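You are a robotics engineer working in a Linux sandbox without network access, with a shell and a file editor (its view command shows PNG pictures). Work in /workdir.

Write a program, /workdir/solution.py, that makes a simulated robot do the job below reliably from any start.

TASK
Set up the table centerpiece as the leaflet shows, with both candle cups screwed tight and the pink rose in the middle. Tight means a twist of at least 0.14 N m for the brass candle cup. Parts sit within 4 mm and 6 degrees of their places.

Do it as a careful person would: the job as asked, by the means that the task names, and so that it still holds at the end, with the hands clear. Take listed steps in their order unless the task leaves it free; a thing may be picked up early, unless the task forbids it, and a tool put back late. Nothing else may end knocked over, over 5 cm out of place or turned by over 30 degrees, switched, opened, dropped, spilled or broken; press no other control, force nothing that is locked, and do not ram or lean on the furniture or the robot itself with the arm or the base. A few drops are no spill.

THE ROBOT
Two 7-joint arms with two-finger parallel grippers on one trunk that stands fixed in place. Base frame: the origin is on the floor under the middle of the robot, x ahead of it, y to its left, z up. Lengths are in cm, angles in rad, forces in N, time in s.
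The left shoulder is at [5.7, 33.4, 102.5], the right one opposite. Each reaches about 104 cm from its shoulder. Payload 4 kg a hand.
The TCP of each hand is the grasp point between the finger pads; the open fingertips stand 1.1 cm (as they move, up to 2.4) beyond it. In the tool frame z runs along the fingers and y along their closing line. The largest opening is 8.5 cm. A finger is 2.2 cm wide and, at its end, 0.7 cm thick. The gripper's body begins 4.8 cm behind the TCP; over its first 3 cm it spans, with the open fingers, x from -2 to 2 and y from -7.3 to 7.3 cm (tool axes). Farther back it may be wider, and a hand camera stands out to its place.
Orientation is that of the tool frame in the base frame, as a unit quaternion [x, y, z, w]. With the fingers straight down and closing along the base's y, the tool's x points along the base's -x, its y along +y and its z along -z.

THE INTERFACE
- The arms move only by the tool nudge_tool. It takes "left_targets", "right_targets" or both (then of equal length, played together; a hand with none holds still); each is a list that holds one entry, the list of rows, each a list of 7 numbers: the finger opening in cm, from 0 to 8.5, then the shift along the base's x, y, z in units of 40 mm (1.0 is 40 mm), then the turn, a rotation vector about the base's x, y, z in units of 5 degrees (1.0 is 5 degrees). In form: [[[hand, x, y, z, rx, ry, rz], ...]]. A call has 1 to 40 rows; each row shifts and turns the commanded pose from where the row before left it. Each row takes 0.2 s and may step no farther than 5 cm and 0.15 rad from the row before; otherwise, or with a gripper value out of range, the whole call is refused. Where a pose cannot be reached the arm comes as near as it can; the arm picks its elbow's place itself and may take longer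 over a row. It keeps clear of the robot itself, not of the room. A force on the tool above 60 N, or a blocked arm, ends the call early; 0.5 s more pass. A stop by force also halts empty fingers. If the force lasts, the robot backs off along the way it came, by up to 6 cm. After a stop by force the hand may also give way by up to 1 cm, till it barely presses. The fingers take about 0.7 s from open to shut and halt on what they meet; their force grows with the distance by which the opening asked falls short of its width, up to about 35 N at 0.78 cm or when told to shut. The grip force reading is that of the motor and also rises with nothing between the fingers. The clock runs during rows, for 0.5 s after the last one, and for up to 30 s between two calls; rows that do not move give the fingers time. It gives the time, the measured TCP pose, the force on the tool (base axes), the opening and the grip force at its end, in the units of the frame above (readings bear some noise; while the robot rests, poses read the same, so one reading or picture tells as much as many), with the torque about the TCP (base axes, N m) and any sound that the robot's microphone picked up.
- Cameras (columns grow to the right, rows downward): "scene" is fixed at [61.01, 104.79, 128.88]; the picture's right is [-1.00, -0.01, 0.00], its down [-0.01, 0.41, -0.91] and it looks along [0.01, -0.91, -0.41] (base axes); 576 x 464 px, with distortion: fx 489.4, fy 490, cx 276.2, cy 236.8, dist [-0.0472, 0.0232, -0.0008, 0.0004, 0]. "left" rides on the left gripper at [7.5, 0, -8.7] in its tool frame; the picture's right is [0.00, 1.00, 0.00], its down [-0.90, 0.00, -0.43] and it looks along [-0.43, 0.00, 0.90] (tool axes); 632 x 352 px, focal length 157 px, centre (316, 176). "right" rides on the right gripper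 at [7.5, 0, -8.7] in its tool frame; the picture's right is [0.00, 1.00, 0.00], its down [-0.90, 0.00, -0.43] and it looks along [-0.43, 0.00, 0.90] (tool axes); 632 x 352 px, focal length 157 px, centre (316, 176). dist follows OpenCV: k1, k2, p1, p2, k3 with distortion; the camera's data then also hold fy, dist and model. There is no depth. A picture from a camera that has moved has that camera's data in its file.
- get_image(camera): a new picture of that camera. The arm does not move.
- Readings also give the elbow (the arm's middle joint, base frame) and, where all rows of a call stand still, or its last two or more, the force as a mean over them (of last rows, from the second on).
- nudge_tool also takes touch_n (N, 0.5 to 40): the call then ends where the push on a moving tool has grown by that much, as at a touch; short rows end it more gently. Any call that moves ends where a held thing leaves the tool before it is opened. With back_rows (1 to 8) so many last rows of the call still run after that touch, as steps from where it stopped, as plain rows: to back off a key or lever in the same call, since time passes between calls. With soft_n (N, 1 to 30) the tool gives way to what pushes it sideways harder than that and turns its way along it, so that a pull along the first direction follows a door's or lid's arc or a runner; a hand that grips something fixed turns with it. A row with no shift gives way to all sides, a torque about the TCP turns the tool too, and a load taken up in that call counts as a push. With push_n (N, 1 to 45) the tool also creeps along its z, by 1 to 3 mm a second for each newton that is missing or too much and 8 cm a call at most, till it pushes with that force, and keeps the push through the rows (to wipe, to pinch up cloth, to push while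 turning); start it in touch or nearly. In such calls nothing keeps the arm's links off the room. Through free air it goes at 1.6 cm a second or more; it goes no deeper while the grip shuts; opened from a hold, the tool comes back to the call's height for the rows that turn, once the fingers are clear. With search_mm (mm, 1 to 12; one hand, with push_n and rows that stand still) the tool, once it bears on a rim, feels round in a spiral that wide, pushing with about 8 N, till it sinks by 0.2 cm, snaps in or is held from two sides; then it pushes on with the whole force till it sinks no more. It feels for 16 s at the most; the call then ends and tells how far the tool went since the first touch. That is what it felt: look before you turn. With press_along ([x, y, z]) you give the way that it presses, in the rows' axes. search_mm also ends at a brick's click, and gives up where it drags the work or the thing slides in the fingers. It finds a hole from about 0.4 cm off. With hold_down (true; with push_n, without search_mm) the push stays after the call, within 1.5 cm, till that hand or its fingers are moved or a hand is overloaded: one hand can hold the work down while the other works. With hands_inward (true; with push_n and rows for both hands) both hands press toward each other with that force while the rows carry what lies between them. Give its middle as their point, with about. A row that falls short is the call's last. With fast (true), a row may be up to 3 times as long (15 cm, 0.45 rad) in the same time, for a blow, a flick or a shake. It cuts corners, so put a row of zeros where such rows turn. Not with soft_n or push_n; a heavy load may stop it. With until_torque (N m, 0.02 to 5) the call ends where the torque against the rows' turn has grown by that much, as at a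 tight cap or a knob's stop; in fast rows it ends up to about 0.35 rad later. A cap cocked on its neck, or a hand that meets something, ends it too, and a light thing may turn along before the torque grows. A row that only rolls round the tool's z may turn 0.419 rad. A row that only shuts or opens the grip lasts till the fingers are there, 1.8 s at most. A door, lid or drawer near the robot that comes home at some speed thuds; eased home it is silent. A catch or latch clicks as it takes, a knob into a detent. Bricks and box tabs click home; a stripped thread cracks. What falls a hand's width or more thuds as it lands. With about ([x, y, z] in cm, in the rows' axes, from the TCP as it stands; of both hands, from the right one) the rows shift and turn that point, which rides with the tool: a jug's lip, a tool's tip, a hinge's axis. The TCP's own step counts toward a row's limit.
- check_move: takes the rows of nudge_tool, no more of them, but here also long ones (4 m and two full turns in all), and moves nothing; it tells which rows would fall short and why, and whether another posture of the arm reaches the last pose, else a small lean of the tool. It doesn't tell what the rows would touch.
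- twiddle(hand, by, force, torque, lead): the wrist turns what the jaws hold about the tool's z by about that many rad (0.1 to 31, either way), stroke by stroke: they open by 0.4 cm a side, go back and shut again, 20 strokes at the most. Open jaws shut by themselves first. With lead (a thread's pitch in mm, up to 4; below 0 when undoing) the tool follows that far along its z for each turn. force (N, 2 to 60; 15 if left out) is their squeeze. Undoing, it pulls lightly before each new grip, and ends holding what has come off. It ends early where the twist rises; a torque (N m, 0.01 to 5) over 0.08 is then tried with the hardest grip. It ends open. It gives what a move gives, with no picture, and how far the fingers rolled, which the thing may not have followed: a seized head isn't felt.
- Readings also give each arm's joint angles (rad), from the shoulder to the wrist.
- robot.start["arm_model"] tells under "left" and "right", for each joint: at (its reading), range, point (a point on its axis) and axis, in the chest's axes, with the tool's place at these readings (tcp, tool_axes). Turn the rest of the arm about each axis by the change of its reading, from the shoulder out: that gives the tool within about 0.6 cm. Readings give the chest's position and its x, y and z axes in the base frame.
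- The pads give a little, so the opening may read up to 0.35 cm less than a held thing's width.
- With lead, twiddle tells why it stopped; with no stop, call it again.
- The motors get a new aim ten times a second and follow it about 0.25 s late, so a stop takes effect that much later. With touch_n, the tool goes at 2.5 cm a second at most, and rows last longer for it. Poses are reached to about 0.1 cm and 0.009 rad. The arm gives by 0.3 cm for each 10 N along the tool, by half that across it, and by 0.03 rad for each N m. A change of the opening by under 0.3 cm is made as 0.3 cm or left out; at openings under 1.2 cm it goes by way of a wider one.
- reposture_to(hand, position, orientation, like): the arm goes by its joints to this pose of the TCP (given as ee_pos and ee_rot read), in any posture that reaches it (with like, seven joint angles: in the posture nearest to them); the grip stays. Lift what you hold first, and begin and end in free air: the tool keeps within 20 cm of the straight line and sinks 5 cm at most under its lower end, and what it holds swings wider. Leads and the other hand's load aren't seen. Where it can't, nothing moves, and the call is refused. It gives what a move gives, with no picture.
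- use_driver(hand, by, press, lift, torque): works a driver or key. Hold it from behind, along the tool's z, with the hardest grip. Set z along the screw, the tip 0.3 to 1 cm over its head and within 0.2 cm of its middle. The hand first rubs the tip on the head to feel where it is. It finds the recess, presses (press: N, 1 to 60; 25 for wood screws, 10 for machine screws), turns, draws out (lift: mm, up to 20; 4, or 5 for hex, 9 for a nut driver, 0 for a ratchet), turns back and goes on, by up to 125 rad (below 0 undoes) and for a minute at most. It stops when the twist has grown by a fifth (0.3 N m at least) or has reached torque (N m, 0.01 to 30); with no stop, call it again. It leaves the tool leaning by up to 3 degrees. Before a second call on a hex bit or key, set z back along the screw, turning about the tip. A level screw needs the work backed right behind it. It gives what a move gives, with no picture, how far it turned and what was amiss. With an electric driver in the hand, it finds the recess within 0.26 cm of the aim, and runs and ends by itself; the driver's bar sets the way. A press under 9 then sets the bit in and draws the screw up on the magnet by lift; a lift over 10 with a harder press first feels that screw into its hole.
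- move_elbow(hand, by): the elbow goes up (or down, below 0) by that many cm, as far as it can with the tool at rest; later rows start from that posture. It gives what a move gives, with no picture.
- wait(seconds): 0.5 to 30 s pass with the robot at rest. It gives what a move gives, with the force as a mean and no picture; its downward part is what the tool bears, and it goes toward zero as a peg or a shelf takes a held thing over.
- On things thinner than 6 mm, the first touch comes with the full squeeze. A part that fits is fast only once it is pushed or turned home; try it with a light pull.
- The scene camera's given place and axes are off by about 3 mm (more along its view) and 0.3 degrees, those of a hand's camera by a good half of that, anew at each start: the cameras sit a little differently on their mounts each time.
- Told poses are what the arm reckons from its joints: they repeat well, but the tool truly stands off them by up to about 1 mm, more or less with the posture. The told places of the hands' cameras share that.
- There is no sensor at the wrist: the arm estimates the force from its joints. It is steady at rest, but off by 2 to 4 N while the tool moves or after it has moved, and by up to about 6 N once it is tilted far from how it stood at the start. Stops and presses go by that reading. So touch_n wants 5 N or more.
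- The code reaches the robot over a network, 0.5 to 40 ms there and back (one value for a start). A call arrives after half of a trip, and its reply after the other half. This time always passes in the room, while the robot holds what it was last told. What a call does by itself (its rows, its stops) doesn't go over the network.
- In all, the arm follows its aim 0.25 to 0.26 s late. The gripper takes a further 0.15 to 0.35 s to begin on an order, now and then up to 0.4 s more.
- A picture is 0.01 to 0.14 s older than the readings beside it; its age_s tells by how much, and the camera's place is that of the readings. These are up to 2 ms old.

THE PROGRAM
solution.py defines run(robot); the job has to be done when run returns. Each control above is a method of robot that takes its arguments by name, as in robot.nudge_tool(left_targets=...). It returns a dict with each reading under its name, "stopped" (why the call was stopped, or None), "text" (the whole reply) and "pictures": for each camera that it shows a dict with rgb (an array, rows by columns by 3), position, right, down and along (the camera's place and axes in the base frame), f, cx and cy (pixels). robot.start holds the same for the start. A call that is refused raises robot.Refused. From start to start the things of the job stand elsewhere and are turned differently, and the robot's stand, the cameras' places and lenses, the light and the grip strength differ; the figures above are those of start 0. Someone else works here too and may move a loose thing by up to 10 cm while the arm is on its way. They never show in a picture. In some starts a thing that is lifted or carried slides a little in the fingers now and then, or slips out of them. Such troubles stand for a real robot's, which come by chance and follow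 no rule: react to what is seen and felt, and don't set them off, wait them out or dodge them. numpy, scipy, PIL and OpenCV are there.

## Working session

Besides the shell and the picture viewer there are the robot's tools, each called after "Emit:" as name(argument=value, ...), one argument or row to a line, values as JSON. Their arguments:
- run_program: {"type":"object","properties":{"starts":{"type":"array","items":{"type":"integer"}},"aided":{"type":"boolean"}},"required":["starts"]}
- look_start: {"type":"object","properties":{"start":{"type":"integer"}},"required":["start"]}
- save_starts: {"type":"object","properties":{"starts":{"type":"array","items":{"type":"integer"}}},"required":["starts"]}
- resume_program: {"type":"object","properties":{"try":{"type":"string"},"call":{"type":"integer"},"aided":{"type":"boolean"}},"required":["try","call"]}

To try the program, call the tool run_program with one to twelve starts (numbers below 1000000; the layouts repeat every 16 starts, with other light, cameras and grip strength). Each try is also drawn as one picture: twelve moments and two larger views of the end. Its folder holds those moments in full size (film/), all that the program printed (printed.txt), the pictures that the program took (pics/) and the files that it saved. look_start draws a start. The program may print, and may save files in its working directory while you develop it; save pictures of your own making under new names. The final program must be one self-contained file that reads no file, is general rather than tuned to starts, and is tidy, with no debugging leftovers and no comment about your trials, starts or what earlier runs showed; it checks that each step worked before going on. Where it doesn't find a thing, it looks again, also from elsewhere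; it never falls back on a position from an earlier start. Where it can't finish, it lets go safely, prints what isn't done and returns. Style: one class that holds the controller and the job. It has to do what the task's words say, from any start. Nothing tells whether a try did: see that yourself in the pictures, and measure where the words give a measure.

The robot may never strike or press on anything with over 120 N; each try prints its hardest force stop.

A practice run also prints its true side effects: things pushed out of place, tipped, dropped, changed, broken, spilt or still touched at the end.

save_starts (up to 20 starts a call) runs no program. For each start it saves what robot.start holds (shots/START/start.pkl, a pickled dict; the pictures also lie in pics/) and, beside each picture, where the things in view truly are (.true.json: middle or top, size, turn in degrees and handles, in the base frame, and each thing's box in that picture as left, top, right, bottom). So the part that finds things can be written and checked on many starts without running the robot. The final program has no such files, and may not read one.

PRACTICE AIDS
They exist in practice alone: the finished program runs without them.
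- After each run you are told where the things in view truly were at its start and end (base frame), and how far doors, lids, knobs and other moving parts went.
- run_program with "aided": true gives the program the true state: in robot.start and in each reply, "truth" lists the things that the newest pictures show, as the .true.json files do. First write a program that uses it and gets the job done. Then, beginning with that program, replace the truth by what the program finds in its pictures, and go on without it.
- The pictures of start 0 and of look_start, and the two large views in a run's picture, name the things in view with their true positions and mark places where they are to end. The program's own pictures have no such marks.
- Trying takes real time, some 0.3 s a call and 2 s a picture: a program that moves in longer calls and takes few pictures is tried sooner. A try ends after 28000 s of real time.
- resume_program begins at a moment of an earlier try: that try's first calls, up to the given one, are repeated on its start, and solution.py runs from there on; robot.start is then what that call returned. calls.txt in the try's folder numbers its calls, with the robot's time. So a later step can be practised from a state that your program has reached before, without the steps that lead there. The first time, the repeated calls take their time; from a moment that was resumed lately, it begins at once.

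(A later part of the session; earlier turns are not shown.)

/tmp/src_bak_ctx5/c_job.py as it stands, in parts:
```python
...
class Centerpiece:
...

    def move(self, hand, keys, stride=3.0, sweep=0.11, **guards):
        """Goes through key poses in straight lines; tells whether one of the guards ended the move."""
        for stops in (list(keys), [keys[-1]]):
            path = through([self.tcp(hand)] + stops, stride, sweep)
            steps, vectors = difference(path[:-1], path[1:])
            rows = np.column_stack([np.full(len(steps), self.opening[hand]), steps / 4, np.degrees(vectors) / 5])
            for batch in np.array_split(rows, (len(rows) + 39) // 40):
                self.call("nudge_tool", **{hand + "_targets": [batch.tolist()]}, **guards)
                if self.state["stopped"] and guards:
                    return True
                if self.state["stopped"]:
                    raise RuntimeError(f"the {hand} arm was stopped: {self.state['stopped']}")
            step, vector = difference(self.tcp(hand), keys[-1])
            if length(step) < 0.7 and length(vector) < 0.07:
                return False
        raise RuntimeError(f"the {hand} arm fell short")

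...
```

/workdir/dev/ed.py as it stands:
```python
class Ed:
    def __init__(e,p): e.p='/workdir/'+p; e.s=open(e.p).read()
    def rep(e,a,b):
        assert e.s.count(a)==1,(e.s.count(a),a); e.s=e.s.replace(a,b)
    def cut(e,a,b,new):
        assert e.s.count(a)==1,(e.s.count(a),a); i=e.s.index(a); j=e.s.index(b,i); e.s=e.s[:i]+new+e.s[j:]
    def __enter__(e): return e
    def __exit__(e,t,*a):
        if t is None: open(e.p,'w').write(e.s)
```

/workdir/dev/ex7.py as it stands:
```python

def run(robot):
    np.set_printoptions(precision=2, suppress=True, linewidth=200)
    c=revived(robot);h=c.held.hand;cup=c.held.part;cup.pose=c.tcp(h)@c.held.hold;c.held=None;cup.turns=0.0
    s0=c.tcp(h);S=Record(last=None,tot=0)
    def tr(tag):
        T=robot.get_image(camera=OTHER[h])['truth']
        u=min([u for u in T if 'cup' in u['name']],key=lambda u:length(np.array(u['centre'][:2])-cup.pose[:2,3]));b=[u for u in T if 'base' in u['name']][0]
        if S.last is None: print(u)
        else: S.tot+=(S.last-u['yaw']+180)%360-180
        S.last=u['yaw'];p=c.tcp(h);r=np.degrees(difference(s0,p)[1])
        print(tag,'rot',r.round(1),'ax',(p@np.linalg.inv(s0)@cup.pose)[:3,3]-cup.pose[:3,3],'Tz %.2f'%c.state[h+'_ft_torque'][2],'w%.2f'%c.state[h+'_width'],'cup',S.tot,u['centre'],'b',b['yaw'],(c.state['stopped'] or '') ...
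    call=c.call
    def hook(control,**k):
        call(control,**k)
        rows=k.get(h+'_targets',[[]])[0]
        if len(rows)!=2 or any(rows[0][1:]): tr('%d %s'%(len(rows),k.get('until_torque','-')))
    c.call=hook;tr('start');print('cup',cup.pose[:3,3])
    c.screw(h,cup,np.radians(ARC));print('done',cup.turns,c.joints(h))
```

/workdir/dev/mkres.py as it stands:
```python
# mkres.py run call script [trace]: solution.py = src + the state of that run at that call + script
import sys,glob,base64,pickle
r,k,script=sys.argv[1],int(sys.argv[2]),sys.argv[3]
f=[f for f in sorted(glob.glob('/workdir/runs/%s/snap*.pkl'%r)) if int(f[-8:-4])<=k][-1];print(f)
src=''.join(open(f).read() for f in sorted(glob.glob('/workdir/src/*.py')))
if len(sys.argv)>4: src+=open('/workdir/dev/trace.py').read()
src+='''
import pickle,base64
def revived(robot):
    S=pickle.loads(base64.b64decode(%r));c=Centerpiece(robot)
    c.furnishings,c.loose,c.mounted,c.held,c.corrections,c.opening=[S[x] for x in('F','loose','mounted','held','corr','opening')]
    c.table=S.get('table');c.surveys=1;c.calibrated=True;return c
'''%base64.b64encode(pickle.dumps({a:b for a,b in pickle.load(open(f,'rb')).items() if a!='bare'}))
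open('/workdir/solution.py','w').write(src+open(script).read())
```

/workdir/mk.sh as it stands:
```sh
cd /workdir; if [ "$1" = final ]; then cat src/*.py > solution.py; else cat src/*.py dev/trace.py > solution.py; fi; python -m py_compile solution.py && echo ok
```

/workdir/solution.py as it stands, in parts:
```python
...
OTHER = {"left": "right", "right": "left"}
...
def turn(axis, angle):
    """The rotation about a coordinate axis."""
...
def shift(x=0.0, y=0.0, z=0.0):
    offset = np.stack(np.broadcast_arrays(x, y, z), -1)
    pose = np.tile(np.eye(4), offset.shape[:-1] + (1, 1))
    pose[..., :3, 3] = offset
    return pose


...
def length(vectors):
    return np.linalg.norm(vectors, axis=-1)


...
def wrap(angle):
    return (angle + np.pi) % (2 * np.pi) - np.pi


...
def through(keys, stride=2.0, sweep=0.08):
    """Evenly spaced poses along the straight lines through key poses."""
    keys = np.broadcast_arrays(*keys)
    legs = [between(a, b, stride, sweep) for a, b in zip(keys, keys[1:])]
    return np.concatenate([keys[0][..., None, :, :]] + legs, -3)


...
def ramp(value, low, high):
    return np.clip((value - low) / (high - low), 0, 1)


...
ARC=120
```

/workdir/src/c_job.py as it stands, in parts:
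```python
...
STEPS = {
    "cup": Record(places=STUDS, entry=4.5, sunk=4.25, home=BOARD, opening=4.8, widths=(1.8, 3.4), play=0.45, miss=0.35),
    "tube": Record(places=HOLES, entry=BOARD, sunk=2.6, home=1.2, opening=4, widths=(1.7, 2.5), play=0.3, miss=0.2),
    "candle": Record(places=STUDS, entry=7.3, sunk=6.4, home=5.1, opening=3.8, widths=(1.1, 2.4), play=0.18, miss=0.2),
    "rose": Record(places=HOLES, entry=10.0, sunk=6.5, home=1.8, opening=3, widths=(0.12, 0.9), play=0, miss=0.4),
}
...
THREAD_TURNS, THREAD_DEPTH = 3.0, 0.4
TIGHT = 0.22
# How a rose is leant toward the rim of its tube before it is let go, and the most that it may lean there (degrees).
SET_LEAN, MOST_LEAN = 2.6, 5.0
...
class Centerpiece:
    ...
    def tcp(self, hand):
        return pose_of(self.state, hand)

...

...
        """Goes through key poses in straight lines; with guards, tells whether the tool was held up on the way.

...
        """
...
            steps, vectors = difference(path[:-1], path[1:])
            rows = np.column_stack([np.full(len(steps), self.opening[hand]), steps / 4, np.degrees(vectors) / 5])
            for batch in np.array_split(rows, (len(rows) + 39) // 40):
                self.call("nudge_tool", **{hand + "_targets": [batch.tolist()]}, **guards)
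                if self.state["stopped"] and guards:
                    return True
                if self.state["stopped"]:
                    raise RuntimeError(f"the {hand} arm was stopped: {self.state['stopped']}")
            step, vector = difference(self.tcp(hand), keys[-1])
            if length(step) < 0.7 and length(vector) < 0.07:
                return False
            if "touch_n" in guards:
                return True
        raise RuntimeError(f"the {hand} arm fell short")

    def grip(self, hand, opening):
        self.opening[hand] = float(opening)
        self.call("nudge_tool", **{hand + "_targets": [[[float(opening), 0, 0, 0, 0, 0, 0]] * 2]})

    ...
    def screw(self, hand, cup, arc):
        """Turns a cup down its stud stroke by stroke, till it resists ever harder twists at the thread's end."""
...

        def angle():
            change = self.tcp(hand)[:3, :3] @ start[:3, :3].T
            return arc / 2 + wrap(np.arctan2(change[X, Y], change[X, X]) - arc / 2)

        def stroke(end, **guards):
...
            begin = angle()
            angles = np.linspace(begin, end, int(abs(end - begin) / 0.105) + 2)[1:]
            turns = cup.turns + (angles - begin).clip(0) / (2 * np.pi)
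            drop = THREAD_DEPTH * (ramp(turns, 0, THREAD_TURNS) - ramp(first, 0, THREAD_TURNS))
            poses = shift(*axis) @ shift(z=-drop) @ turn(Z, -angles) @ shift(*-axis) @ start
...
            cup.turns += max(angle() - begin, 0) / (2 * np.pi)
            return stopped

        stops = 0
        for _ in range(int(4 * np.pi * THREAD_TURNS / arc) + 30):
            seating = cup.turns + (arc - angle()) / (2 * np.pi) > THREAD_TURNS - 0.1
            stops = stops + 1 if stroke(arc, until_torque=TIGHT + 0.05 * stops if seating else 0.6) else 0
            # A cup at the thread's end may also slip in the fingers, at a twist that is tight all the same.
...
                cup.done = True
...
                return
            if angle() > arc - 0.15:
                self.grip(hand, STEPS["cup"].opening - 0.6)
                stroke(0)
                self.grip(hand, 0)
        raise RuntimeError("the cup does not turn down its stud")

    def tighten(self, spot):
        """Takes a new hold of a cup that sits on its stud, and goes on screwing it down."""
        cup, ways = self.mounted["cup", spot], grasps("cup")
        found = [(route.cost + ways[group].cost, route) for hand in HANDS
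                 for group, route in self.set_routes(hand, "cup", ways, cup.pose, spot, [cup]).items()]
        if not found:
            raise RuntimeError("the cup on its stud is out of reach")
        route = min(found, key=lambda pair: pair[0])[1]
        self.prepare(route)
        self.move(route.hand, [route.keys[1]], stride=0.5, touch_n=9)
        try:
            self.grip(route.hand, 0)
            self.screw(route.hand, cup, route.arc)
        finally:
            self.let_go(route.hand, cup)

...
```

```bash
cd /workdir/dev && python - <<'E'
from ed import Ed
with Ed('src/c_job.py') as e:
    e.rep('''    def move(self, hand, keys, stride=3.0, sweep=0.11, **guards):
        """Goes through key poses in straight lines; with guards, tells whether the tool was held up on the way."""
        for stops in (list(keys), [keys[-1]]):
            path = through([self.tcp(hand)] + stops, stride, sweep)
''','''    def move(self, hand, keys, stride=3.0, sweep=0.11, origin=None, **guards):
        """Goes through key poses in straight lines; with guards, tells whether the tool was held up on the way.

        The lines begin at the measured pose, or at an origin where the pose last commanded is known.
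        """
        for begin, stops in ((origin, list(keys)), (None, [keys[-1]])):
            path = through([self.tcp(hand) if begin is None else begin] + stops, stride, sweep)
''')
    e.cut('''        start, axis, first = self.tcp(hand), cup.pose[:3, 3], cup.turns
''','''    def tighten(self, spot):''','''        start, axis, first, aimed = self.tcp(hand), cup.pose[:3, 3], cup.turns, None

        def angle():
            change = self.tcp(hand)[:3, :3] @ start[:3, :3].T
            return arc / 2 + wrap(np.arctan2(change[X, Y], change[X, X]) - arc / 2)

        def stroke(end, **guards):
            nonlocal aimed
            begin = angle()
            angles = np.linspace(begin, end, int(abs(end - begin) / 0.105) + 2)[1:]
            turns = cup.turns + (angles - begin).clip(0) / (2 * np.pi)
            drop = THREAD_DEPTH * (ramp(turns, 0, THREAD_TURNS) - ramp(first, 0, THREAD_TURNS))
            poses = shift(*axis) @ shift(z=-drop) @ turn(Z, -angles) @ shift(*-axis) @ start
            stopped = self.move(hand, poses, sweep=0.14, origin=aimed, **guards)
            aimed = None if stopped else poses[-1]
            cup.turns += max(angle() - begin, 0) / (2 * np.pi)
            return stopped

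        stops = 0
        for _ in range(int(4 * np.pi * THREAD_TURNS / arc) + 30):
            seating = cup.turns + (arc - angle()) / (2 * np.pi) > THREAD_TURNS - 0.1
            stops = stops + 1 if stroke(arc, until_torque=TIGHT + 0.05 * stops if seating else 0.6) else 0
            # A cup at the thread's end may also slip in the fingers, at a twist that is tight all the same.
            cup.done = cup.turns > THREAD_TURNS + 1.5
            if stops >= (3 if cup.turns > THREAD_TURNS - 0.1 else 6) and angle() < arc - 0.1:
                # The hand springs back after a stop, so the last twist is a plain one.
                stroke(angle() + 0.09)
                cup.done = True
            if cup.done:
                return
            if angle() > arc - 0.15:
                self.grip(hand, STEPS["cup"].opening - 0.6)
                stroke(0)
                self.grip(hand, 0)
        raise RuntimeError("the cup does not turn down its stud")

''')
s=open('ex7.py').read()
s=s[:s.index("    ax=cup.pose")]
open('ex7.py','w').write(s)
E
cd .. && python dev/mkres.py 041_start114 88 dev/ex7.py && echo "ARC=120" >> solution.py && python -m py_compile solution.py
```

```text
/workdir/runs/041_start114/snap0081.pkl
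```

Emit:
resume_program(
  try="041_start114",
  call=88,
  aided=true,
)

```text
start 114: the program ran to its end; ended at 260 s after 77 calls; force stops 0; side effects: cp cup1 is still touched; picture: runs/044_start114/film.png
truly, at the start (base frame, cm): centerpiece base middle [65.4, 21.2, 76.2], turned -132.0 degrees; glass tube vase middle [94.8, 46.4, 78.4], turned -92.0 degrees; white silk rose middle [40.2, 21.2, 75.0], turned 55.0 degrees; glass tube vase middle [60.1, 42.7, 78.4], turned -85.0 degrees; pink silk rose middle [44.0, -2.0, 75.2], turned -129.0 degrees; glass tube vase middle [68.8, 47.4, 78.4], turned -121.0 degrees; white silk rose middle [60.5, 5.5, 77.1], turned 79.0 degrees; red taper candle middle [92.6, 32.0, 82.7], turned -139.0 degrees; red taper candle middle [55.2, -3.5, 82.7], turned -135.0 degrees; brass candle cup middle [79.0, 20.0, 75.8], turned 74.0 degrees; brass candle cup middle [65.2, 38.6, 75.8], turned -157.0 degrees; rose holder middle [47.7, 3.9, 75.8], turned -135.0 degrees
truly, at the end (base frame, cm): centerpiece base middle [65.3, 21.3, 76.2], turned -131.0 degrees; glass tube vase middle [94.8, 46.4, 78.4], turned -92.0 degrees; white silk rose middle [40.2, 21.2, 75.0], turned 55.0 degrees; glass tube vase middle [60.1, 42.7, 78.4], turned -85.0 degrees; pink silk rose middle [44.0, -2.0, 75.2], turned -129.0 degrees; glass tube vase middle [68.8, 47.4, 78.4], turned -121.0 degrees; white silk rose middle [60.5, 5.5, 77.1], turned 80.0 degrees; red taper candle middle [92.6, 32.0, 82.7], turned -139.0 degrees; red taper candle middle [55.2, -3.5, 82.7], turned -135.0 degrees; brass candle cup middle [79.0, 20.0, 75.8], turned 74.0 degrees; brass candle cup middle [75.5, 32.9, 79.5], turned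 63.0 degrees; vase holder middle [85.7, 40.0, 75.8], turned -139.0 degrees; rose holder middle [47.7, 3.9, 75.8], turned -135.0 degrees; centerpiece leaflet middle [87.8, 1.3, 87.3], turned -143.0 degrees
11  0.26] Tz 0.08 w4.20 cup 359.0 [75.5, 32.9, 79.8] b -131.0 
20 0.6 rot [  -0.2   -0.1 -120.1] ax [0.04 0.21 0.27] Tz 0.36 w2.83 cup 479.0 [75.5, 32.9, 79.7] b -131.0 
20 - rot [ 0.2 -0.2 -0.1] ax [0.03 0.1  0.32] Tz 0.14 w4.20 cup 479.0 [75.5, 32.9, 79.7] b -131.0 
20 0.6 rot [  -0.    -0.1 -119.9] ax [0.05 0.2  0.24] Tz 0.13 w2.83 cup 599.0 [75.5, 32.9, 79.7] b -131.0 
20 - rot [ 0.3 -0.  -0.1] ax [-0.03  0.07  0.29] Tz 0.17 w4.20 cup 599.0 [75.5, 32.9, 79.7] b -131.0 
20 0.6 rot [   0.2   -0.1 -120.3] ax [0.06 0.22 0.29] Tz 0.17 w2.83 cup 719.0 [75.5, 32.9, 79.6] b -131.0 
20 - rot [-0.   0.1 -0.1] ax [-0.01  0.14  0.22] Tz 0.12 w4.20 cup 719.0 [75.5, 32.9, 79.6] b -131.0 
20 0.6 rot [   0.    -0.  -120.4] ax [0.06 0.19 0.24] Tz 0.35 w2.83 cup 839.0 [75.5, 32.9, 79.6] b -131.0 
21 - rot [ 0.1  0.1 -0.3] ax [-0.    0.08  0.31] Tz 0.13 w4.20 cup 839.0 [75.5, 32.9, 79.6] b -131.0 
20 0.6 rot [   0.1   -0.1 -120.1] ax [0.06 0.17 0.3 ] Tz 0.20 w2.83 cup 959.0 [75.5, 32.9, 79.5] b -131.0 
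20 - rot [ 0.1 -0.4 -0.5] ax [0.03 0.1  0.34] Tz 0.11 w4.20 cup 959.0 [75.5, 32.9, 79.5] b -131.0 
1 - rot [0.2 0.2 0.4] ax [ 0.02  0.01 -0.41] Tz 0.07 w4.20 cup 959.0 [75.5, 32.9, 79.5] b -131.0 
21 0.22 rot [  0.2   0.4 -29.5] ax [-0.09  0.13 -0.42] Tz 0.42 w2.88 cup 989.0 [75.5, 32.9, 79.5] b -131.0 in row 6 
16 0.27 rot [   0.2    0.4 -120. ] ax [ 0.03  0.28 -0.44] Tz 0.18 w2.88 cup 1079.0 [75.5, 32.9, 79.5] b -131.0 
20 - rot [-0.1  0.2 -0.1] ax [ 0.01 -0.03 -0.35] Tz 0.14 w4.20 cup 1079.0 [75.5, 32.9, 79.5] b -131.0 
20 0.22 rot [ -0.    0.1 -16.6] ax [-0.06  0.06 -0.37] Tz 0.14 w2.88 cup 1096.0 [75.5, 32.9, 79.5] b -131.0 in row 4 
18 0.27 rot [  -0.     0.4 -103.4] ax [-0.03  0.28 -0.41] Tz 0.19 w2.88 cup 1183.0 [75.5, 32.9, 79.5] b -131.0 in row 16
3 0.32 rot [   0.2    0.2 -119. ] ax [ 0.02  0.29 -0.44] Tz 0.44 w2.83 cup 1198.0 [75.5, 32.9, 79.5] b -131.0 
20 - rot [-0.  -0.   0.3] ax [-0.02 -0.03 -0.39] Tz 0.03 w4.20 cup 1198.0 [75.5, 32.9, 79.5] b -131.0 
20 0.22 rot [-0.  -0.1 -1.4] ax [-0.01  0.04 -0.42] Tz 0.23 w2.83 cup 1199.0 [75.5, 32.9, 79.5] b -131.0 in row 2 
20 0.27 rot [-0.1 -0.2 -2.3] ax [-0.02  0.02 -0.42] Tz 0.06 w2.88 cup 1199.0 [75.5, 32.9, 79.5] b -131.0 in row 2 
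20 0.32 rot [-0.2 -0.2 -2.9] ax [-0.01  0.03 -0.42] Tz 0.14 w2.88 cup 1199.0 [75.5, 32.9, 79.5] b -131.0 in row 2 
1 - rot [-0.1  0.1 -7.4] ax [-0.13 -0.02 -0.42] Tz 0.60 w2.92 cup 1199.0 [75.5, 32.9, 79.5] b -131.0 
done 3.3528851611847013 [ 0.09  0.99  0.02  1.03  0.21  0.96 -0.91]
```

```bash
cd /workdir/dev && python - <<'E'
from ed import Ed
with Ed('src/c_job.py') as e:
    e.rep('''    def move(self, hand, keys, stride=3.0, sweep=0.11, origin=None, **guards):
        """Goes through key poses in straight lines; with guards, tells whether the tool was held up on the way.

        The lines begin at the measured pose, or at an origin where the pose last commanded is known.
        """
        for begin, stops in ((origin, list(keys)), (None, [keys[-1]])):
            path = through([self.tcp(hand) if begin is None else begin] + stops, stride, sweep)
''','''    def move(self, hand, keys, stride=3.0, sweep=0.11, **guards):
        """Goes through key poses in straight lines; with guards, tells whether the tool was held up on the way."""
        for stops in (list(keys), [keys[-1]]):
            path = through([self.tcp(hand)] + stops, stride, sweep)
''')
    e.rep("start, axis, first, aimed = self.tcp(hand), cup.pose[:3, 3], cup.turns, None","start, axis, first, miss = self.tcp(hand), cup.pose[:3, 3], cup.turns, np.zeros(3)")
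    e.rep("            nonlocal aimed\n","")
    e.rep('''            stopped = self.move(hand, poses, sweep=0.14, origin=aimed, **guards)
            aimed = None if stopped else poses[-1]
''','''            # The joints lag one way on a stroke and the other way back, so only half of the last miss is made good.
            stopped = self.move(hand, shift(*miss / 2) @ poses, sweep=0.14, **guards)
            miss[:] = 0 if stopped else (self.tcp(hand) - poses[-1])[:3, 3]
''')
E
cd .. && python dev/mkres.py 041_start114 88 dev/ex7.py && echo "ARC=120" >> solution.py && python -m py_compile solution.py
```

```text
/workdir/runs/041_start114/snap0081.pkl
```

Emit:
resume_program(
  try="041_start114",
  call=88,
  aided=true,
)

```text
start 114: the program ran to its end; ended at 261 s after 73 calls; force stops 0; side effects: cp cup1 is still touched; picture: runs/045_start114/film.png
truly, at the start (base frame, cm): centerpiece base middle [65.4, 21.2, 76.2], turned -132.0 degrees; glass tube vase middle [94.8, 46.4, 78.4], turned -92.0 degrees; white silk rose middle [40.2, 21.2, 75.0], turned 55.0 degrees; glass tube vase middle [60.1, 42.7, 78.4], turned -85.0 degrees; pink silk rose middle [44.0, -2.0, 75.2], turned -129.0 degrees; glass tube vase middle [68.8, 47.4, 78.4], turned -121.0 degrees; white silk rose middle [60.5, 5.5, 77.1], turned 79.0 degrees; red taper candle middle [92.6, 32.0, 82.7], turned -139.0 degrees; red taper candle middle [55.2, -3.5, 82.7], turned -135.0 degrees; brass candle cup middle [79.0, 20.0, 75.8], turned 74.0 degrees; brass candle cup middle [65.2, 38.6, 75.8], turned -157.0 degrees; rose holder middle [47.7, 3.9, 75.8], turned -135.0 degrees
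truly, at the end (base frame, cm): centerpiece base middle [65.2, 21.1, 76.2], turned -131.0 degrees; glass tube vase middle [94.8, 46.4, 78.4], turned -92.0 degrees; white silk rose middle [40.2, 21.2, 75.0], turned 55.0 degrees; glass tube vase middle [60.1, 42.7, 78.4], turned -85.0 degrees; pink silk rose middle [44.0, -2.0, 75.2], turned -129.0 degrees; glass tube vase middle [68.8, 47.4, 78.4], turned -121.0 degrees; white silk rose middle [60.4, 5.4, 77.1], turned 80.0 degrees; red taper candle middle [92.6, 32.0, 82.7], turned -139.0 degrees; red taper candle middle [55.2, -3.5, 82.7], turned -135.0 degrees; brass candle cup middle [79.0, 20.0, 75.8], turned 74.0 degrees; brass candle cup middle [75.4, 32.8, 79.5], turned 63.0 degrees; vase holder middle [85.7, 40.0, 75.8], turned -139.0 degrees; rose holder middle [47.7, 3.9, 75.8], turned -135.0 degrees; centerpiece leaflet middle [87.8, 1.3, 87.3], turned -143.0 degrees
] Tz 0.10 w4.20 cup 239.0 [75.6, 32.9, 79.8] b -131.0 
20 0.6 rot [   0.2    0.3 -119.8] ax [ 0.06  0.33 -0.08] Tz 0.29 w2.83 cup 359.0 [75.6, 32.9, 79.8] b -131.0 
20 - rot [-0.1 -0.4  0.2] ax [-0.09 -0.21  0.  ] Tz 0.12 w4.20 cup 359.0 [75.6, 32.9, 79.8] b -131.0 
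20 0.6 rot [   0.2    0.3 -119.9] ax [ 0.02  0.45 -0.05] Tz 0.18 w2.83 cup 479.0 [75.6, 32.9, 79.7] b -131.0 
20 - rot [ 0.   0.1 -0.5] ax [-0.05 -0.27 -0.18] Tz -0.08 w4.20 cup 479.0 [75.6, 32.9, 79.7] b -131.0 
20 0.6 rot [   0.1    0.1 -119.7] ax [ 0.17  0.39 -0.28] Tz 0.45 w2.83 cup 598.0 [75.7, 32.8, 79.7] b -132.0 
20 - rot [ 0.2 -0.  -0.4] ax [-0.05 -0.25 -0.08] Tz 0.19 w4.20 cup 598.0 [75.7, 32.8, 79.7] b -132.0 
20 0.6 rot [   0.1    0.1 -119.7] ax [ 0.13  0.39 -0.12] Tz 0.32 w2.83 cup 718.0 [75.7, 32.8, 79.6] b -132.0 
20 - rot [ 0.2 -0.  -0.2] ax [-0.01 -0.36 -0.29] Tz 0.12 w4.20 cup 718.0 [75.7, 32.8, 79.6] b -132.0 
20 0.6 rot [   0.3    0.2 -119.8] ax [ 0.14  0.4  -0.34] Tz 0.40 w2.88 cup 837.0 [75.8, 32.8, 79.6] b -132.0 
20 - rot [ 0.1 -0.5 -0. ] ax [-0.08 -0.35 -0.21] Tz 0.13 w4.20 cup 837.0 [75.8, 32.8, 79.6] b -132.0 
20 0.6 rot [   0.3    0.4 -119.3] ax [ 0.11  0.46 -0.29] Tz 0.37 w2.88 cup 957.0 [75.7, 32.8, 79.5] b -132.0 
20 - rot [ 0.4 -0.3 -0.5] ax [-0.22 -0.36 -0.34] Tz 0.24 w4.20 cup 957.0 [75.7, 32.8, 79.5] b -132.0 
20 0.22 rot [   0.5    0.3 -119.3] ax [ 0.11  0.53 -0.34] Tz 0.27 w2.88 cup 1076.0 [75.7, 32.8, 79.5] b -132.0 
1 0.22 rot [   0.7    0.4 -120.1] ax [ 0.03  0.28 -0.32] Tz 0.33 w2.88 cup 1077.0 [75.7, 32.5, 79.5] b -132.0 
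20 - rot [ 0.  -0.8 -0.4] ax [-0.23 -0.89 -0.49] Tz 0.13 w4.20 cup 1059.0 [75.6, 32.5, 79.5] b -132.0 
1 - rot [-0.1 -0.  -0. ] ax [-0.06  0.06 -0.3 ] Tz 0.01 w4.20 cup 1059.0 [75.6, 32.5, 79.5] b -132.0 
20 0.22 rot [   0.7   -0.8 -119.5] ax [-0.   -0.01 -0.22] Tz 0.30 w2.88 cup 1170.0 [75.4, 32.7, 79.5] b -131.0 
20 - rot [-0.6  0.1 -0.1] ax [-0.23  0.21 -0.59] Tz 0.05 w4.20 cup 1170.0 [75.4, 32.7, 79.5] b -131.0 
20 0.22 rot [ -0.   -0.3 -14.4] ax [-0.02  0.01 -0.49] Tz 0.06 w2.83 cup 1183.0 [75.4, 32.8, 79.5] b -131.0 in row 4 
18 0.27 rot [ -0.1  -0.3 -21.4] ax [-0.    0.01 -0.49] Tz -0.01 w2.83 cup 1190.0 [75.4, 32.8, 79.5] b -131.0 in row 3 
17 0.32 rot [ -0.2  -0.1 -31.2] ax [-0.04  0.01 -0.52] Tz -0.11 w2.88 cup 1198.0 [75.4, 32.8, 79.5] b -131.0 in row 3 
1 - rot [  0.   -0.3 -35.1] ax [-0.04  0.   -0.52] Tz 0.53 w2.92 cup 1199.0 [75.4, 32.8, 79.5] b -131.0 
done 3.4191005663655942 [ 0.01  0.94 -0.05  1.14  0.16  0.81 -0.36]
```

```bash
cd /workdir && cat > dev/ex9.py <<'E'

def run(robot):
    c=revived(robot);h=c.held.hand;cup=c.held.part;cup.pose=c.tcp(h)@c.held.hold;c.held=None
    start,axis,arc=c.tcp(h),cup.pose[:3,3],np.radians(ARC);S=Record(last=None,tot=0,turns=0);miss=np.zeros(3)
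    def true():
        T=robot.get_image(camera=OTHER[h])['truth']
        u=min([u for u in T if 'cup' in u['name']],key=lambda u:length(np.array(u['centre'][:2])-axis[:2]))
        if S.last is not None: S.tot+=(S.last-u['yaw']+90)%360-90
        S.last=u['yaw'];return S.tot
    def angle():
        ch=c.tcp(h)[:3,:3]@start[:3,:3].T
        return arc/2+wrap(np.arctan2(ch[X,Y],ch[X,X])-arc/2)
    def stroke(end,**g):
        b=angle();A=np.linspace(b,end,int(abs(end-b)/.105)+2)[1:];t=S.turns+(A-b).clip(0)/(2*np.pi)
        P=shift(*axis)@shift(z=-THREAD_DEPTH*ramp(t,0,3))@turn(Z,-A)@shift(*-axis)@start
        st=c.move(h,shift(*miss/2)@P,sweep=.14,**g);miss[:]=0 if st else (c.tcp(h)-P[-1])[:3,3]
        S.turns+=max(angle()-b,0)/(2*np.pi);return st,np.degrees(angle()-b)
    true();out=[];still=0
    for i in range(150):
        t0=S.tot;st,adv=stroke(arc,until_torque=LIMIT);true()
        out.append('%s%.0f/%d'%('s' if st else 'E',adv,S.tot-t0))
        still=still+1 if S.turns>2.9 and S.tot-t0<3 else still
        if still>=30: break
        if angle()>arc-.15:
            c.grip(h,4.2);stroke(0);c.grip(h,0);out.append('|%d|'%true())
    print(' '.join(out))
E
python dev/mkres.py 041_start114 88 dev/ex9.py && echo "ARC=120;LIMIT=.24" >> solution.py && python -m py_compile solution.py
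```

```text
/workdir/runs/041_start114/snap0081.pkl
```

Emit:
resume_program(
  try="041_start114",
  call=88,
  aided=true,
)

```text
start 114: the program ran to its end; ended at 296 s after 133 calls; force stops 0; side effects: cp cup1 is still touched; picture: runs/046_start114/film.png
truly, at the start (base frame, cm): centerpiece base middle [65.4, 21.2, 76.2], turned -132.0 degrees; glass tube vase middle [94.8, 46.4, 78.4], turned -92.0 degrees; white silk rose middle [40.2, 21.2, 75.0], turned 55.0 degrees; glass tube vase middle [60.1, 42.7, 78.4], turned -85.0 degrees; pink silk rose middle [44.0, -2.0, 75.2], turned -129.0 degrees; glass tube vase middle [68.8, 47.4, 78.4], turned -121.0 degrees; white silk rose middle [60.5, 5.5, 77.1], turned 79.0 degrees; red taper candle middle [92.6, 32.0, 82.7], turned -139.0 degrees; red taper candle middle [55.2, -3.5, 82.7], turned -135.0 degrees; brass candle cup middle [79.0, 20.0, 75.8], turned 74.0 degrees; brass candle cup middle [65.2, 38.6, 75.8], turned -157.0 degrees; rose holder middle [47.7, 3.9, 75.8], turned -135.0 degrees
truly, at the end (base frame, cm): centerpiece base middle [65.3, 21.3, 76.2], turned -132.0 degrees; glass tube vase middle [94.8, 46.4, 78.4], turned -92.0 degrees; white silk rose middle [40.2, 21.2, 75.0], turned 55.0 degrees; glass tube vase middle [60.1, 42.7, 78.4], turned -85.0 degrees; pink silk rose middle [44.0, -2.0, 75.2], turned -129.0 degrees; glass tube vase middle [68.8, 47.4, 78.4], turned -121.0 degrees; white silk rose middle [60.4, 5.6, 77.1], turned 78.0 degrees; red taper candle middle [92.6, 32.0, 82.7], turned -139.0 degrees; brass candle cup middle [79.0, 20.0, 75.8], turned 74.0 degrees; brass candle cup middle [75.6, 32.9, 79.5], turned 63.0 degrees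; vase holder middle [85.7, 40.0, 75.8], turned -139.0 degrees; rose holder middle [47.7, 3.9, 75.8], turned -135.0 degrees; centerpiece leaflet middle [87.8, 1.3, 87.3], turned -143.0 degrees
E120/120 |119| E120/120 |239| E120/120 |359| E120/120 |479| E120/119 |598| E119/120 |717| E118/119 |837| s91/92 E27/27 |957| s89/89 s30/30 |1077| s110/111 s4/4 |1192| s12/7 s2/-4 s17/4 s1/0 s0/0 s0/0 s1/0 s0/0 s0/0 s0/0 s1/0 s0/0 s0/0 s1/0 s0/0 s0/0 s1/0 s1/0 s1/0 s2/-3 s2/0 s6/-4 s3/1 s2/2 s6/4 s1/0 s0/0 s1/0 s0/0 s0/0 s1/0 s0/0 s0/0
```

```bash
cd /workdir && grep -h "> screw\|< route_for_held.*arc[1-9]" runs/036_start20/log.txt runs/036_start26/log.txt| cut -c1-120; python dev/mkres.py 036_start23 74 dev/ex9.py && echo "ARC=180;LIMIT=.24" >> solution.py && python -m py_compile solution.py
```

```text
  90.0 #55  < route_for_held 15.5 c0.7 arc90 cpu0.2
 111.9 #69   > screw 
 269.1 #138  < route_for_held -15.5 c0.4 arc180 cpu0.7
 299.7 #160   > screw 
  93.0 #60  < route_for_held 15.5 c1.4 arc120 cpu0.2
 132.4 #83   > screw 
 278.6 #144  < route_for_held -15.5 c0.8 arc90 cpu0.3
 301.5 #158   > screw 
/workdir/runs/036_start23/snap0067.pkl
```

Emit:
resume_program(
  try="036_start23",
  call=74,
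  aided=true,
)

```text
start 23: the program ran to its end; ended at 244 s after 101 calls; force stops 0; side effects: cp cup1 is still touched; picture: runs/047_start23/film.png
truly, at the start (base frame, cm): centerpiece base middle [56.5, 23.8, 76.2], turned -119.0 degrees; glass tube vase middle [74.5, 19.1, 78.4], turned 128.0 degrees; white silk rose middle [28.7, 11.9, 83.4], turned -127.0 degrees; glass tube vase middle [77.9, 23.2, 78.4], turned 95.0 degrees; pink silk rose middle [65.3, 9.6, 75.2], turned -63.0 degrees; glass tube vase middle [91.6, 27.4, 78.4], turned 14.0 degrees; white silk rose middle [54.9, -9.3, 75.2], turned 23.0 degrees; red taper candle middle [84.9, 34.1, 82.7], turned -162.0 degrees; red taper candle middle [45.5, -0.8, 82.7], turned -127.0 degrees; brass candle cup middle [46.8, 33.7, 75.8], turned -51.0 degrees; brass candle cup middle [36.0, 25.8, 75.8], turned 49.0 degrees; rose holder middle [37.1, 5.6, 75.8], turned -127.0 degrees
truly, at the end (base frame, cm): centerpiece base middle [56.4, 23.8, 76.2], turned -119.0 degrees; glass tube vase middle [74.5, 19.1, 78.4], turned 128.0 degrees; white silk rose middle [28.7, 11.9, 83.4], turned -127.0 degrees; glass tube vase middle [77.9, 23.2, 78.4], turned 95.0 degrees; pink silk rose middle [65.3, 9.6, 75.2], turned -63.0 degrees; glass tube vase middle [91.6, 27.4, 78.4], turned 14.0 degrees; white silk rose middle [54.9, -9.3, 75.2], turned 23.0 degrees; red taper candle middle [84.9, 34.1, 82.7], turned -162.0 degrees; red taper candle middle [45.5, -0.8, 82.7], turned -127.0 degrees; brass candle cup middle [46.8, 33.7, 75.8], turned -51.0 degrees; brass candle cup middle [48.8, 10.3, 79.5], turned 89.0 degrees; rose holder middle [37.1, 5.6, 75.8], turned -127.0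 degrees; centerpiece leaflet middle [80.5, 2.9, 87.3], turned -135.0 degrees; vase holder middle [81.6, 44.1, 75.8], turned -162.0 degrees
E180/180 |181| E180/180 |361| E180/181 |542| E179/179 |721| E180/180 |901| s161/161 s18/17 |1079| s0/0 s1/0 s1/0 s0/0 s1/0 s1/0 s0/0 s1/0 s2/-4 s20/4 s0/0 s1/0 s0/0 s0/0 s0/0 s0/0 s0/0 s0/0 s0/0 s0/0 s1/0 s0/0 s0/0 s0/0 s0/0 s0/0 s1/0 s1/0 s1/-3 s3/-1 s6/0
```

```bash
cd /workdir && grep "< choose.* cup@" runs/036_*/log.txt | sed 's/cup@.*->//; s/  */ /g' | awk '{print $1,$2,$3,$6,$8,$9,$11}' | grep -v " t0 \| t15 "; grep "> screw" runs/036_start2[06]/log.txt
```

```text
runs/036_start16/log.txt: 62.1 #48 left h3.0 t28 arc90
runs/036_start17/log.txt: 62.1 #48 left h3.0 t28 arc90
runs/036_start18/log.txt: 149.9 #106 left h3.1 t40 arc60
runs/036_start20/log.txt: 59.0 #43 left h3.1 t48 arc30
runs/036_start25/log.txt: 68.3 #51 left h3.0 t28 arc90
runs/036_start26/log.txt: 249.5 #127 left h3.0 t28 arc90
runs/036_start20/log.txt: 111.9 #69   > screw 
runs/036_start20/log.txt: 299.7 #160   > screw 
runs/036_start26/log.txt: 132.4 #83   > screw 
runs/036_start26/log.txt: 301.5 #158   > screw 
```

```bash
cd /workdir && python dev/mkres.py 036_start20 69 dev/ex9.py && echo "ARC=90;LIMIT=.24" >> solution.py && python -m py_compile solution.py
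```

```text
/workdir/runs/036_start20/snap0062.pkl
```

Emit:
resume_program(
  try="036_start20",
  call=69,
  aided=true,
)

```text
start 20: the program ran to its end; ended at 285 s after 139 calls; force stops 0; side effects: cp cup0 is still touched; picture: runs/048_start20/film.png
truly, at the start (base frame, cm): centerpiece base middle [64.3, 26.2, 76.2], turned -135.0 degrees; glass tube vase middle [80.8, 21.1, 78.4], turned -82.0 degrees; white silk rose middle [32.7, 24.6, 75.2], turned 127.0 degrees; glass tube vase middle [53.7, 38.5, 78.4], turned -115.0 degrees; pink silk rose middle [59.9, 6.9, 75.2], turned -99.0 degrees; glass tube vase middle [69.2, 49.9, 78.4], turned -129.0 degrees; white silk rose middle [42.8, 7.0, 83.4], turned -60.0 degrees; red taper candle middle [90.8, 40.2, 82.7], turned -134.0 degrees; red taper candle middle [52.0, -3.7, 82.7], turned -140.0 degrees; brass candle cup middle [96.3, 53.0, 75.8], turned 80.0 degrees; brass candle cup middle [47.6, 26.9, 75.8], turned -161.0 degrees; rose holder middle [45.2, 4.3, 75.8], turned -140.0 degrees
truly, at the end (base frame, cm): centerpiece base middle [64.2, 26.2, 76.2], turned -135.0 degrees; glass tube vase middle [80.8, 21.1, 78.4], turned -82.0 degrees; white silk rose middle [32.7, 24.6, 75.2], turned 127.0 degrees; glass tube vase middle [53.7, 38.5, 78.4], turned -115.0 degrees; pink silk rose middle [59.9, 6.8, 75.2], turned -99.0 degrees; glass tube vase middle [69.2, 49.9, 78.4], turned -129.0 degrees; white silk rose middle [42.8, 7.0, 83.4], turned -60.0 degrees; red taper candle middle [90.8, 40.2, 82.7], turned -134.0 degrees; red taper candle middle [52.0, -3.7, 82.7], turned -140.0 degrees; brass candle cup middle [75.1, 37.2, 79.5], turned 128.0 degrees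; brass candle cup middle [47.6, 26.9, 75.8], turned -161.0 degrees; vase holder middle [83.4, 47.6, 75.8], turned -134.0 degrees; centerpiece leaflet middle [82.1, 2.9, 87.3], turned -135.0 degrees; rose holder middle [45.2, 4.3, 75.8], turned -140.0 degrees
E90/91 |91| E90/91 |182| E90/90 |273| E89/89 |362| E90/90 |452| E90/90 |542| E90/90 |633| E91/90 |723| E91/91 |814| E90/89 |903| E90/90 |993| E90/86 |1079| s0/0 s0/0 s0/0 s0/0 s0/0 s0/0 E87/0 |1079| s1/-1 s1/1 s1/-1 s1/0 s1/-3 s4/0 s2/-1 s14/4 s2/0 s1/0 s1/0 s0/0 s0/-1 s2/-1 s6/-1 s12/2 s7/0 s2/1 s1/0 s1/0 s0/0 s1/0 s1/-3 s2/0
```

```bash
cd /workdir/dev && python - <<'E'
from ed import Ed
with Ed('src/c_job.py') as e:
    e.rep("TIGHT = 0.22\n","TIGHT = 0.24\n")
    e.rep('''till it resists ever harder twists at the thread's end."""''','''till a tight twist no longer turns it, time after time."""''')
    e.cut('''        stops = 0
        for _ in range(int(4 * np.pi''','''        raise RuntimeError("the cup does not turn down its stud")''','''        stalls = 0
        for _ in range(int(4 * np.pi * THREAD_TURNS / arc) + 50):
            before = angle()
            seating = cup.turns + (arc - before) / (2 * np.pi) > THREAD_TURNS - 0.1
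            # The friction of the joints also sets off a stop now and then, but only once the hand has turned.
            stalled = stroke(arc, until_torque=TIGHT if seating else 0.6) and angle() < before + 0.05
            stalls = stalls + 1 if stalled else 0
            # A cup at the thread's end may also slip in the fingers, at a twist that is tight all the same.
            seated = stalls >= (3 if cup.turns > THREAD_TURNS - 0.1 else 6) or cup.turns > THREAD_TURNS + 1.5
            if angle() > arc - 0.15:
                self.grip(hand, STEPS["cup"].opening - 0.6)
                stroke(0)
                self.grip(hand, 0)
            if seated:
                # The hand springs back after a stop, so the last twist is a plain one.
                stroke(angle() + 0.15)
                cup.done = True
                return
''')
E
cd .. && sed -n '/    def screw/,/    def tighten/p' src/c_job.py
```

```text
    def screw(self, hand, cup, arc):
        """Turns a cup down its stud stroke by stroke, till a tight twist no longer turns it, time after time."""
        start, axis, first, miss = self.tcp(hand), cup.pose[:3, 3], cup.turns, np.zeros(3)

        def angle():
            change = self.tcp(hand)[:3, :3] @ start[:3, :3].T
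            return arc / 2 + wrap(np.arctan2(change[X, Y], change[X, X]) - arc / 2)

        def stroke(end, **guards):
            begin = angle()
            angles = np.linspace(begin, end, int(abs(end - begin) / 0.105) + 2)[1:]
            turns = cup.turns + (angles - begin).clip(0) / (2 * np.pi)
            drop = THREAD_DEPTH * (ramp(turns, 0, THREAD_TURNS) - ramp(first, 0, THREAD_TURNS))
            poses = shift(*axis) @ shift(z=-drop) @ turn(Z, -angles) @ shift(*-axis) @ start
            # The joints lag one way on a stroke and the other way back, so only half of the last miss is made good.
            stopped = self.move(hand, shift(*miss / 2) @ poses, sweep=0.14, **guards)
            miss[:] = 0 if stopped else (self.tcp(hand) - poses[-1])[:3, 3]
            cup.turns += max(angle() - begin, 0) / (2 * np.pi)
            return stopped

        stalls = 0
        for _ in range(int(4 * np.pi * THREAD_TURNS / arc) + 50):
            before = angle()
            seating = cup.turns + (arc - before) / (2 * np.pi) > THREAD_TURNS - 0.1
            # The friction of the joints also sets off a stop now and then, but only once the hand has turned.
            stalled = stroke(arc, until_torque=TIGHT if seating else 0.6) and angle() < before + 0.05
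            stalls = stalls + 1 if stalled else 0
            # A cup at the thread's end may also slip in the fingers, at a twist that is tight all the same.
            seated = stalls >= (3 if cup.turns > THREAD_TURNS - 0.1 else 6) or cup.turns > THREAD_TURNS + 1.5
            if angle() > arc - 0.15:
                self.grip(hand, STEPS["cup"].opening - 0.6)
                stroke(0)
                self.grip(hand, 0)
            if seated:
                # The hand springs back after a stop, so the last twist is a plain one.
                stroke(angle() + 0.15)
                cup.done = True
                return
        raise RuntimeError("the cup does not turn down its stud")

    def tighten(self, spot):
```

```bash
cd /workdir/dev && python - <<'E'
from ed import Ed
with Ed('src/c_job.py') as e:
    e.cut('''            # A cup at the thread's end may also slip''','''        raise RuntimeError("the cup does not turn down its stud")''','''            room = angle() < arc - 0.15
            # A cup at the thread's end may also slip in the fingers, at a twist that is tight all the same.
            if cup.turns > THREAD_TURNS + 1.5 or (room and stalls >= (3 if cup.turns > THREAD_TURNS - 0.1 else 6)):
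                # The hand springs back after a stop, so the last twist is a plain one.
                stroke(min(angle() + 0.15, arc))
                cup.done = True
                return
            if not room:
                self.grip(hand, STEPS["cup"].opening - 0.6)
                stroke(0)
                self.grip(hand, 0)
''')
E
cd .. && sh mk.sh && awk 'length>120{print FILENAME":"FNR": "length}' src/*.py
```

```text
ok
```

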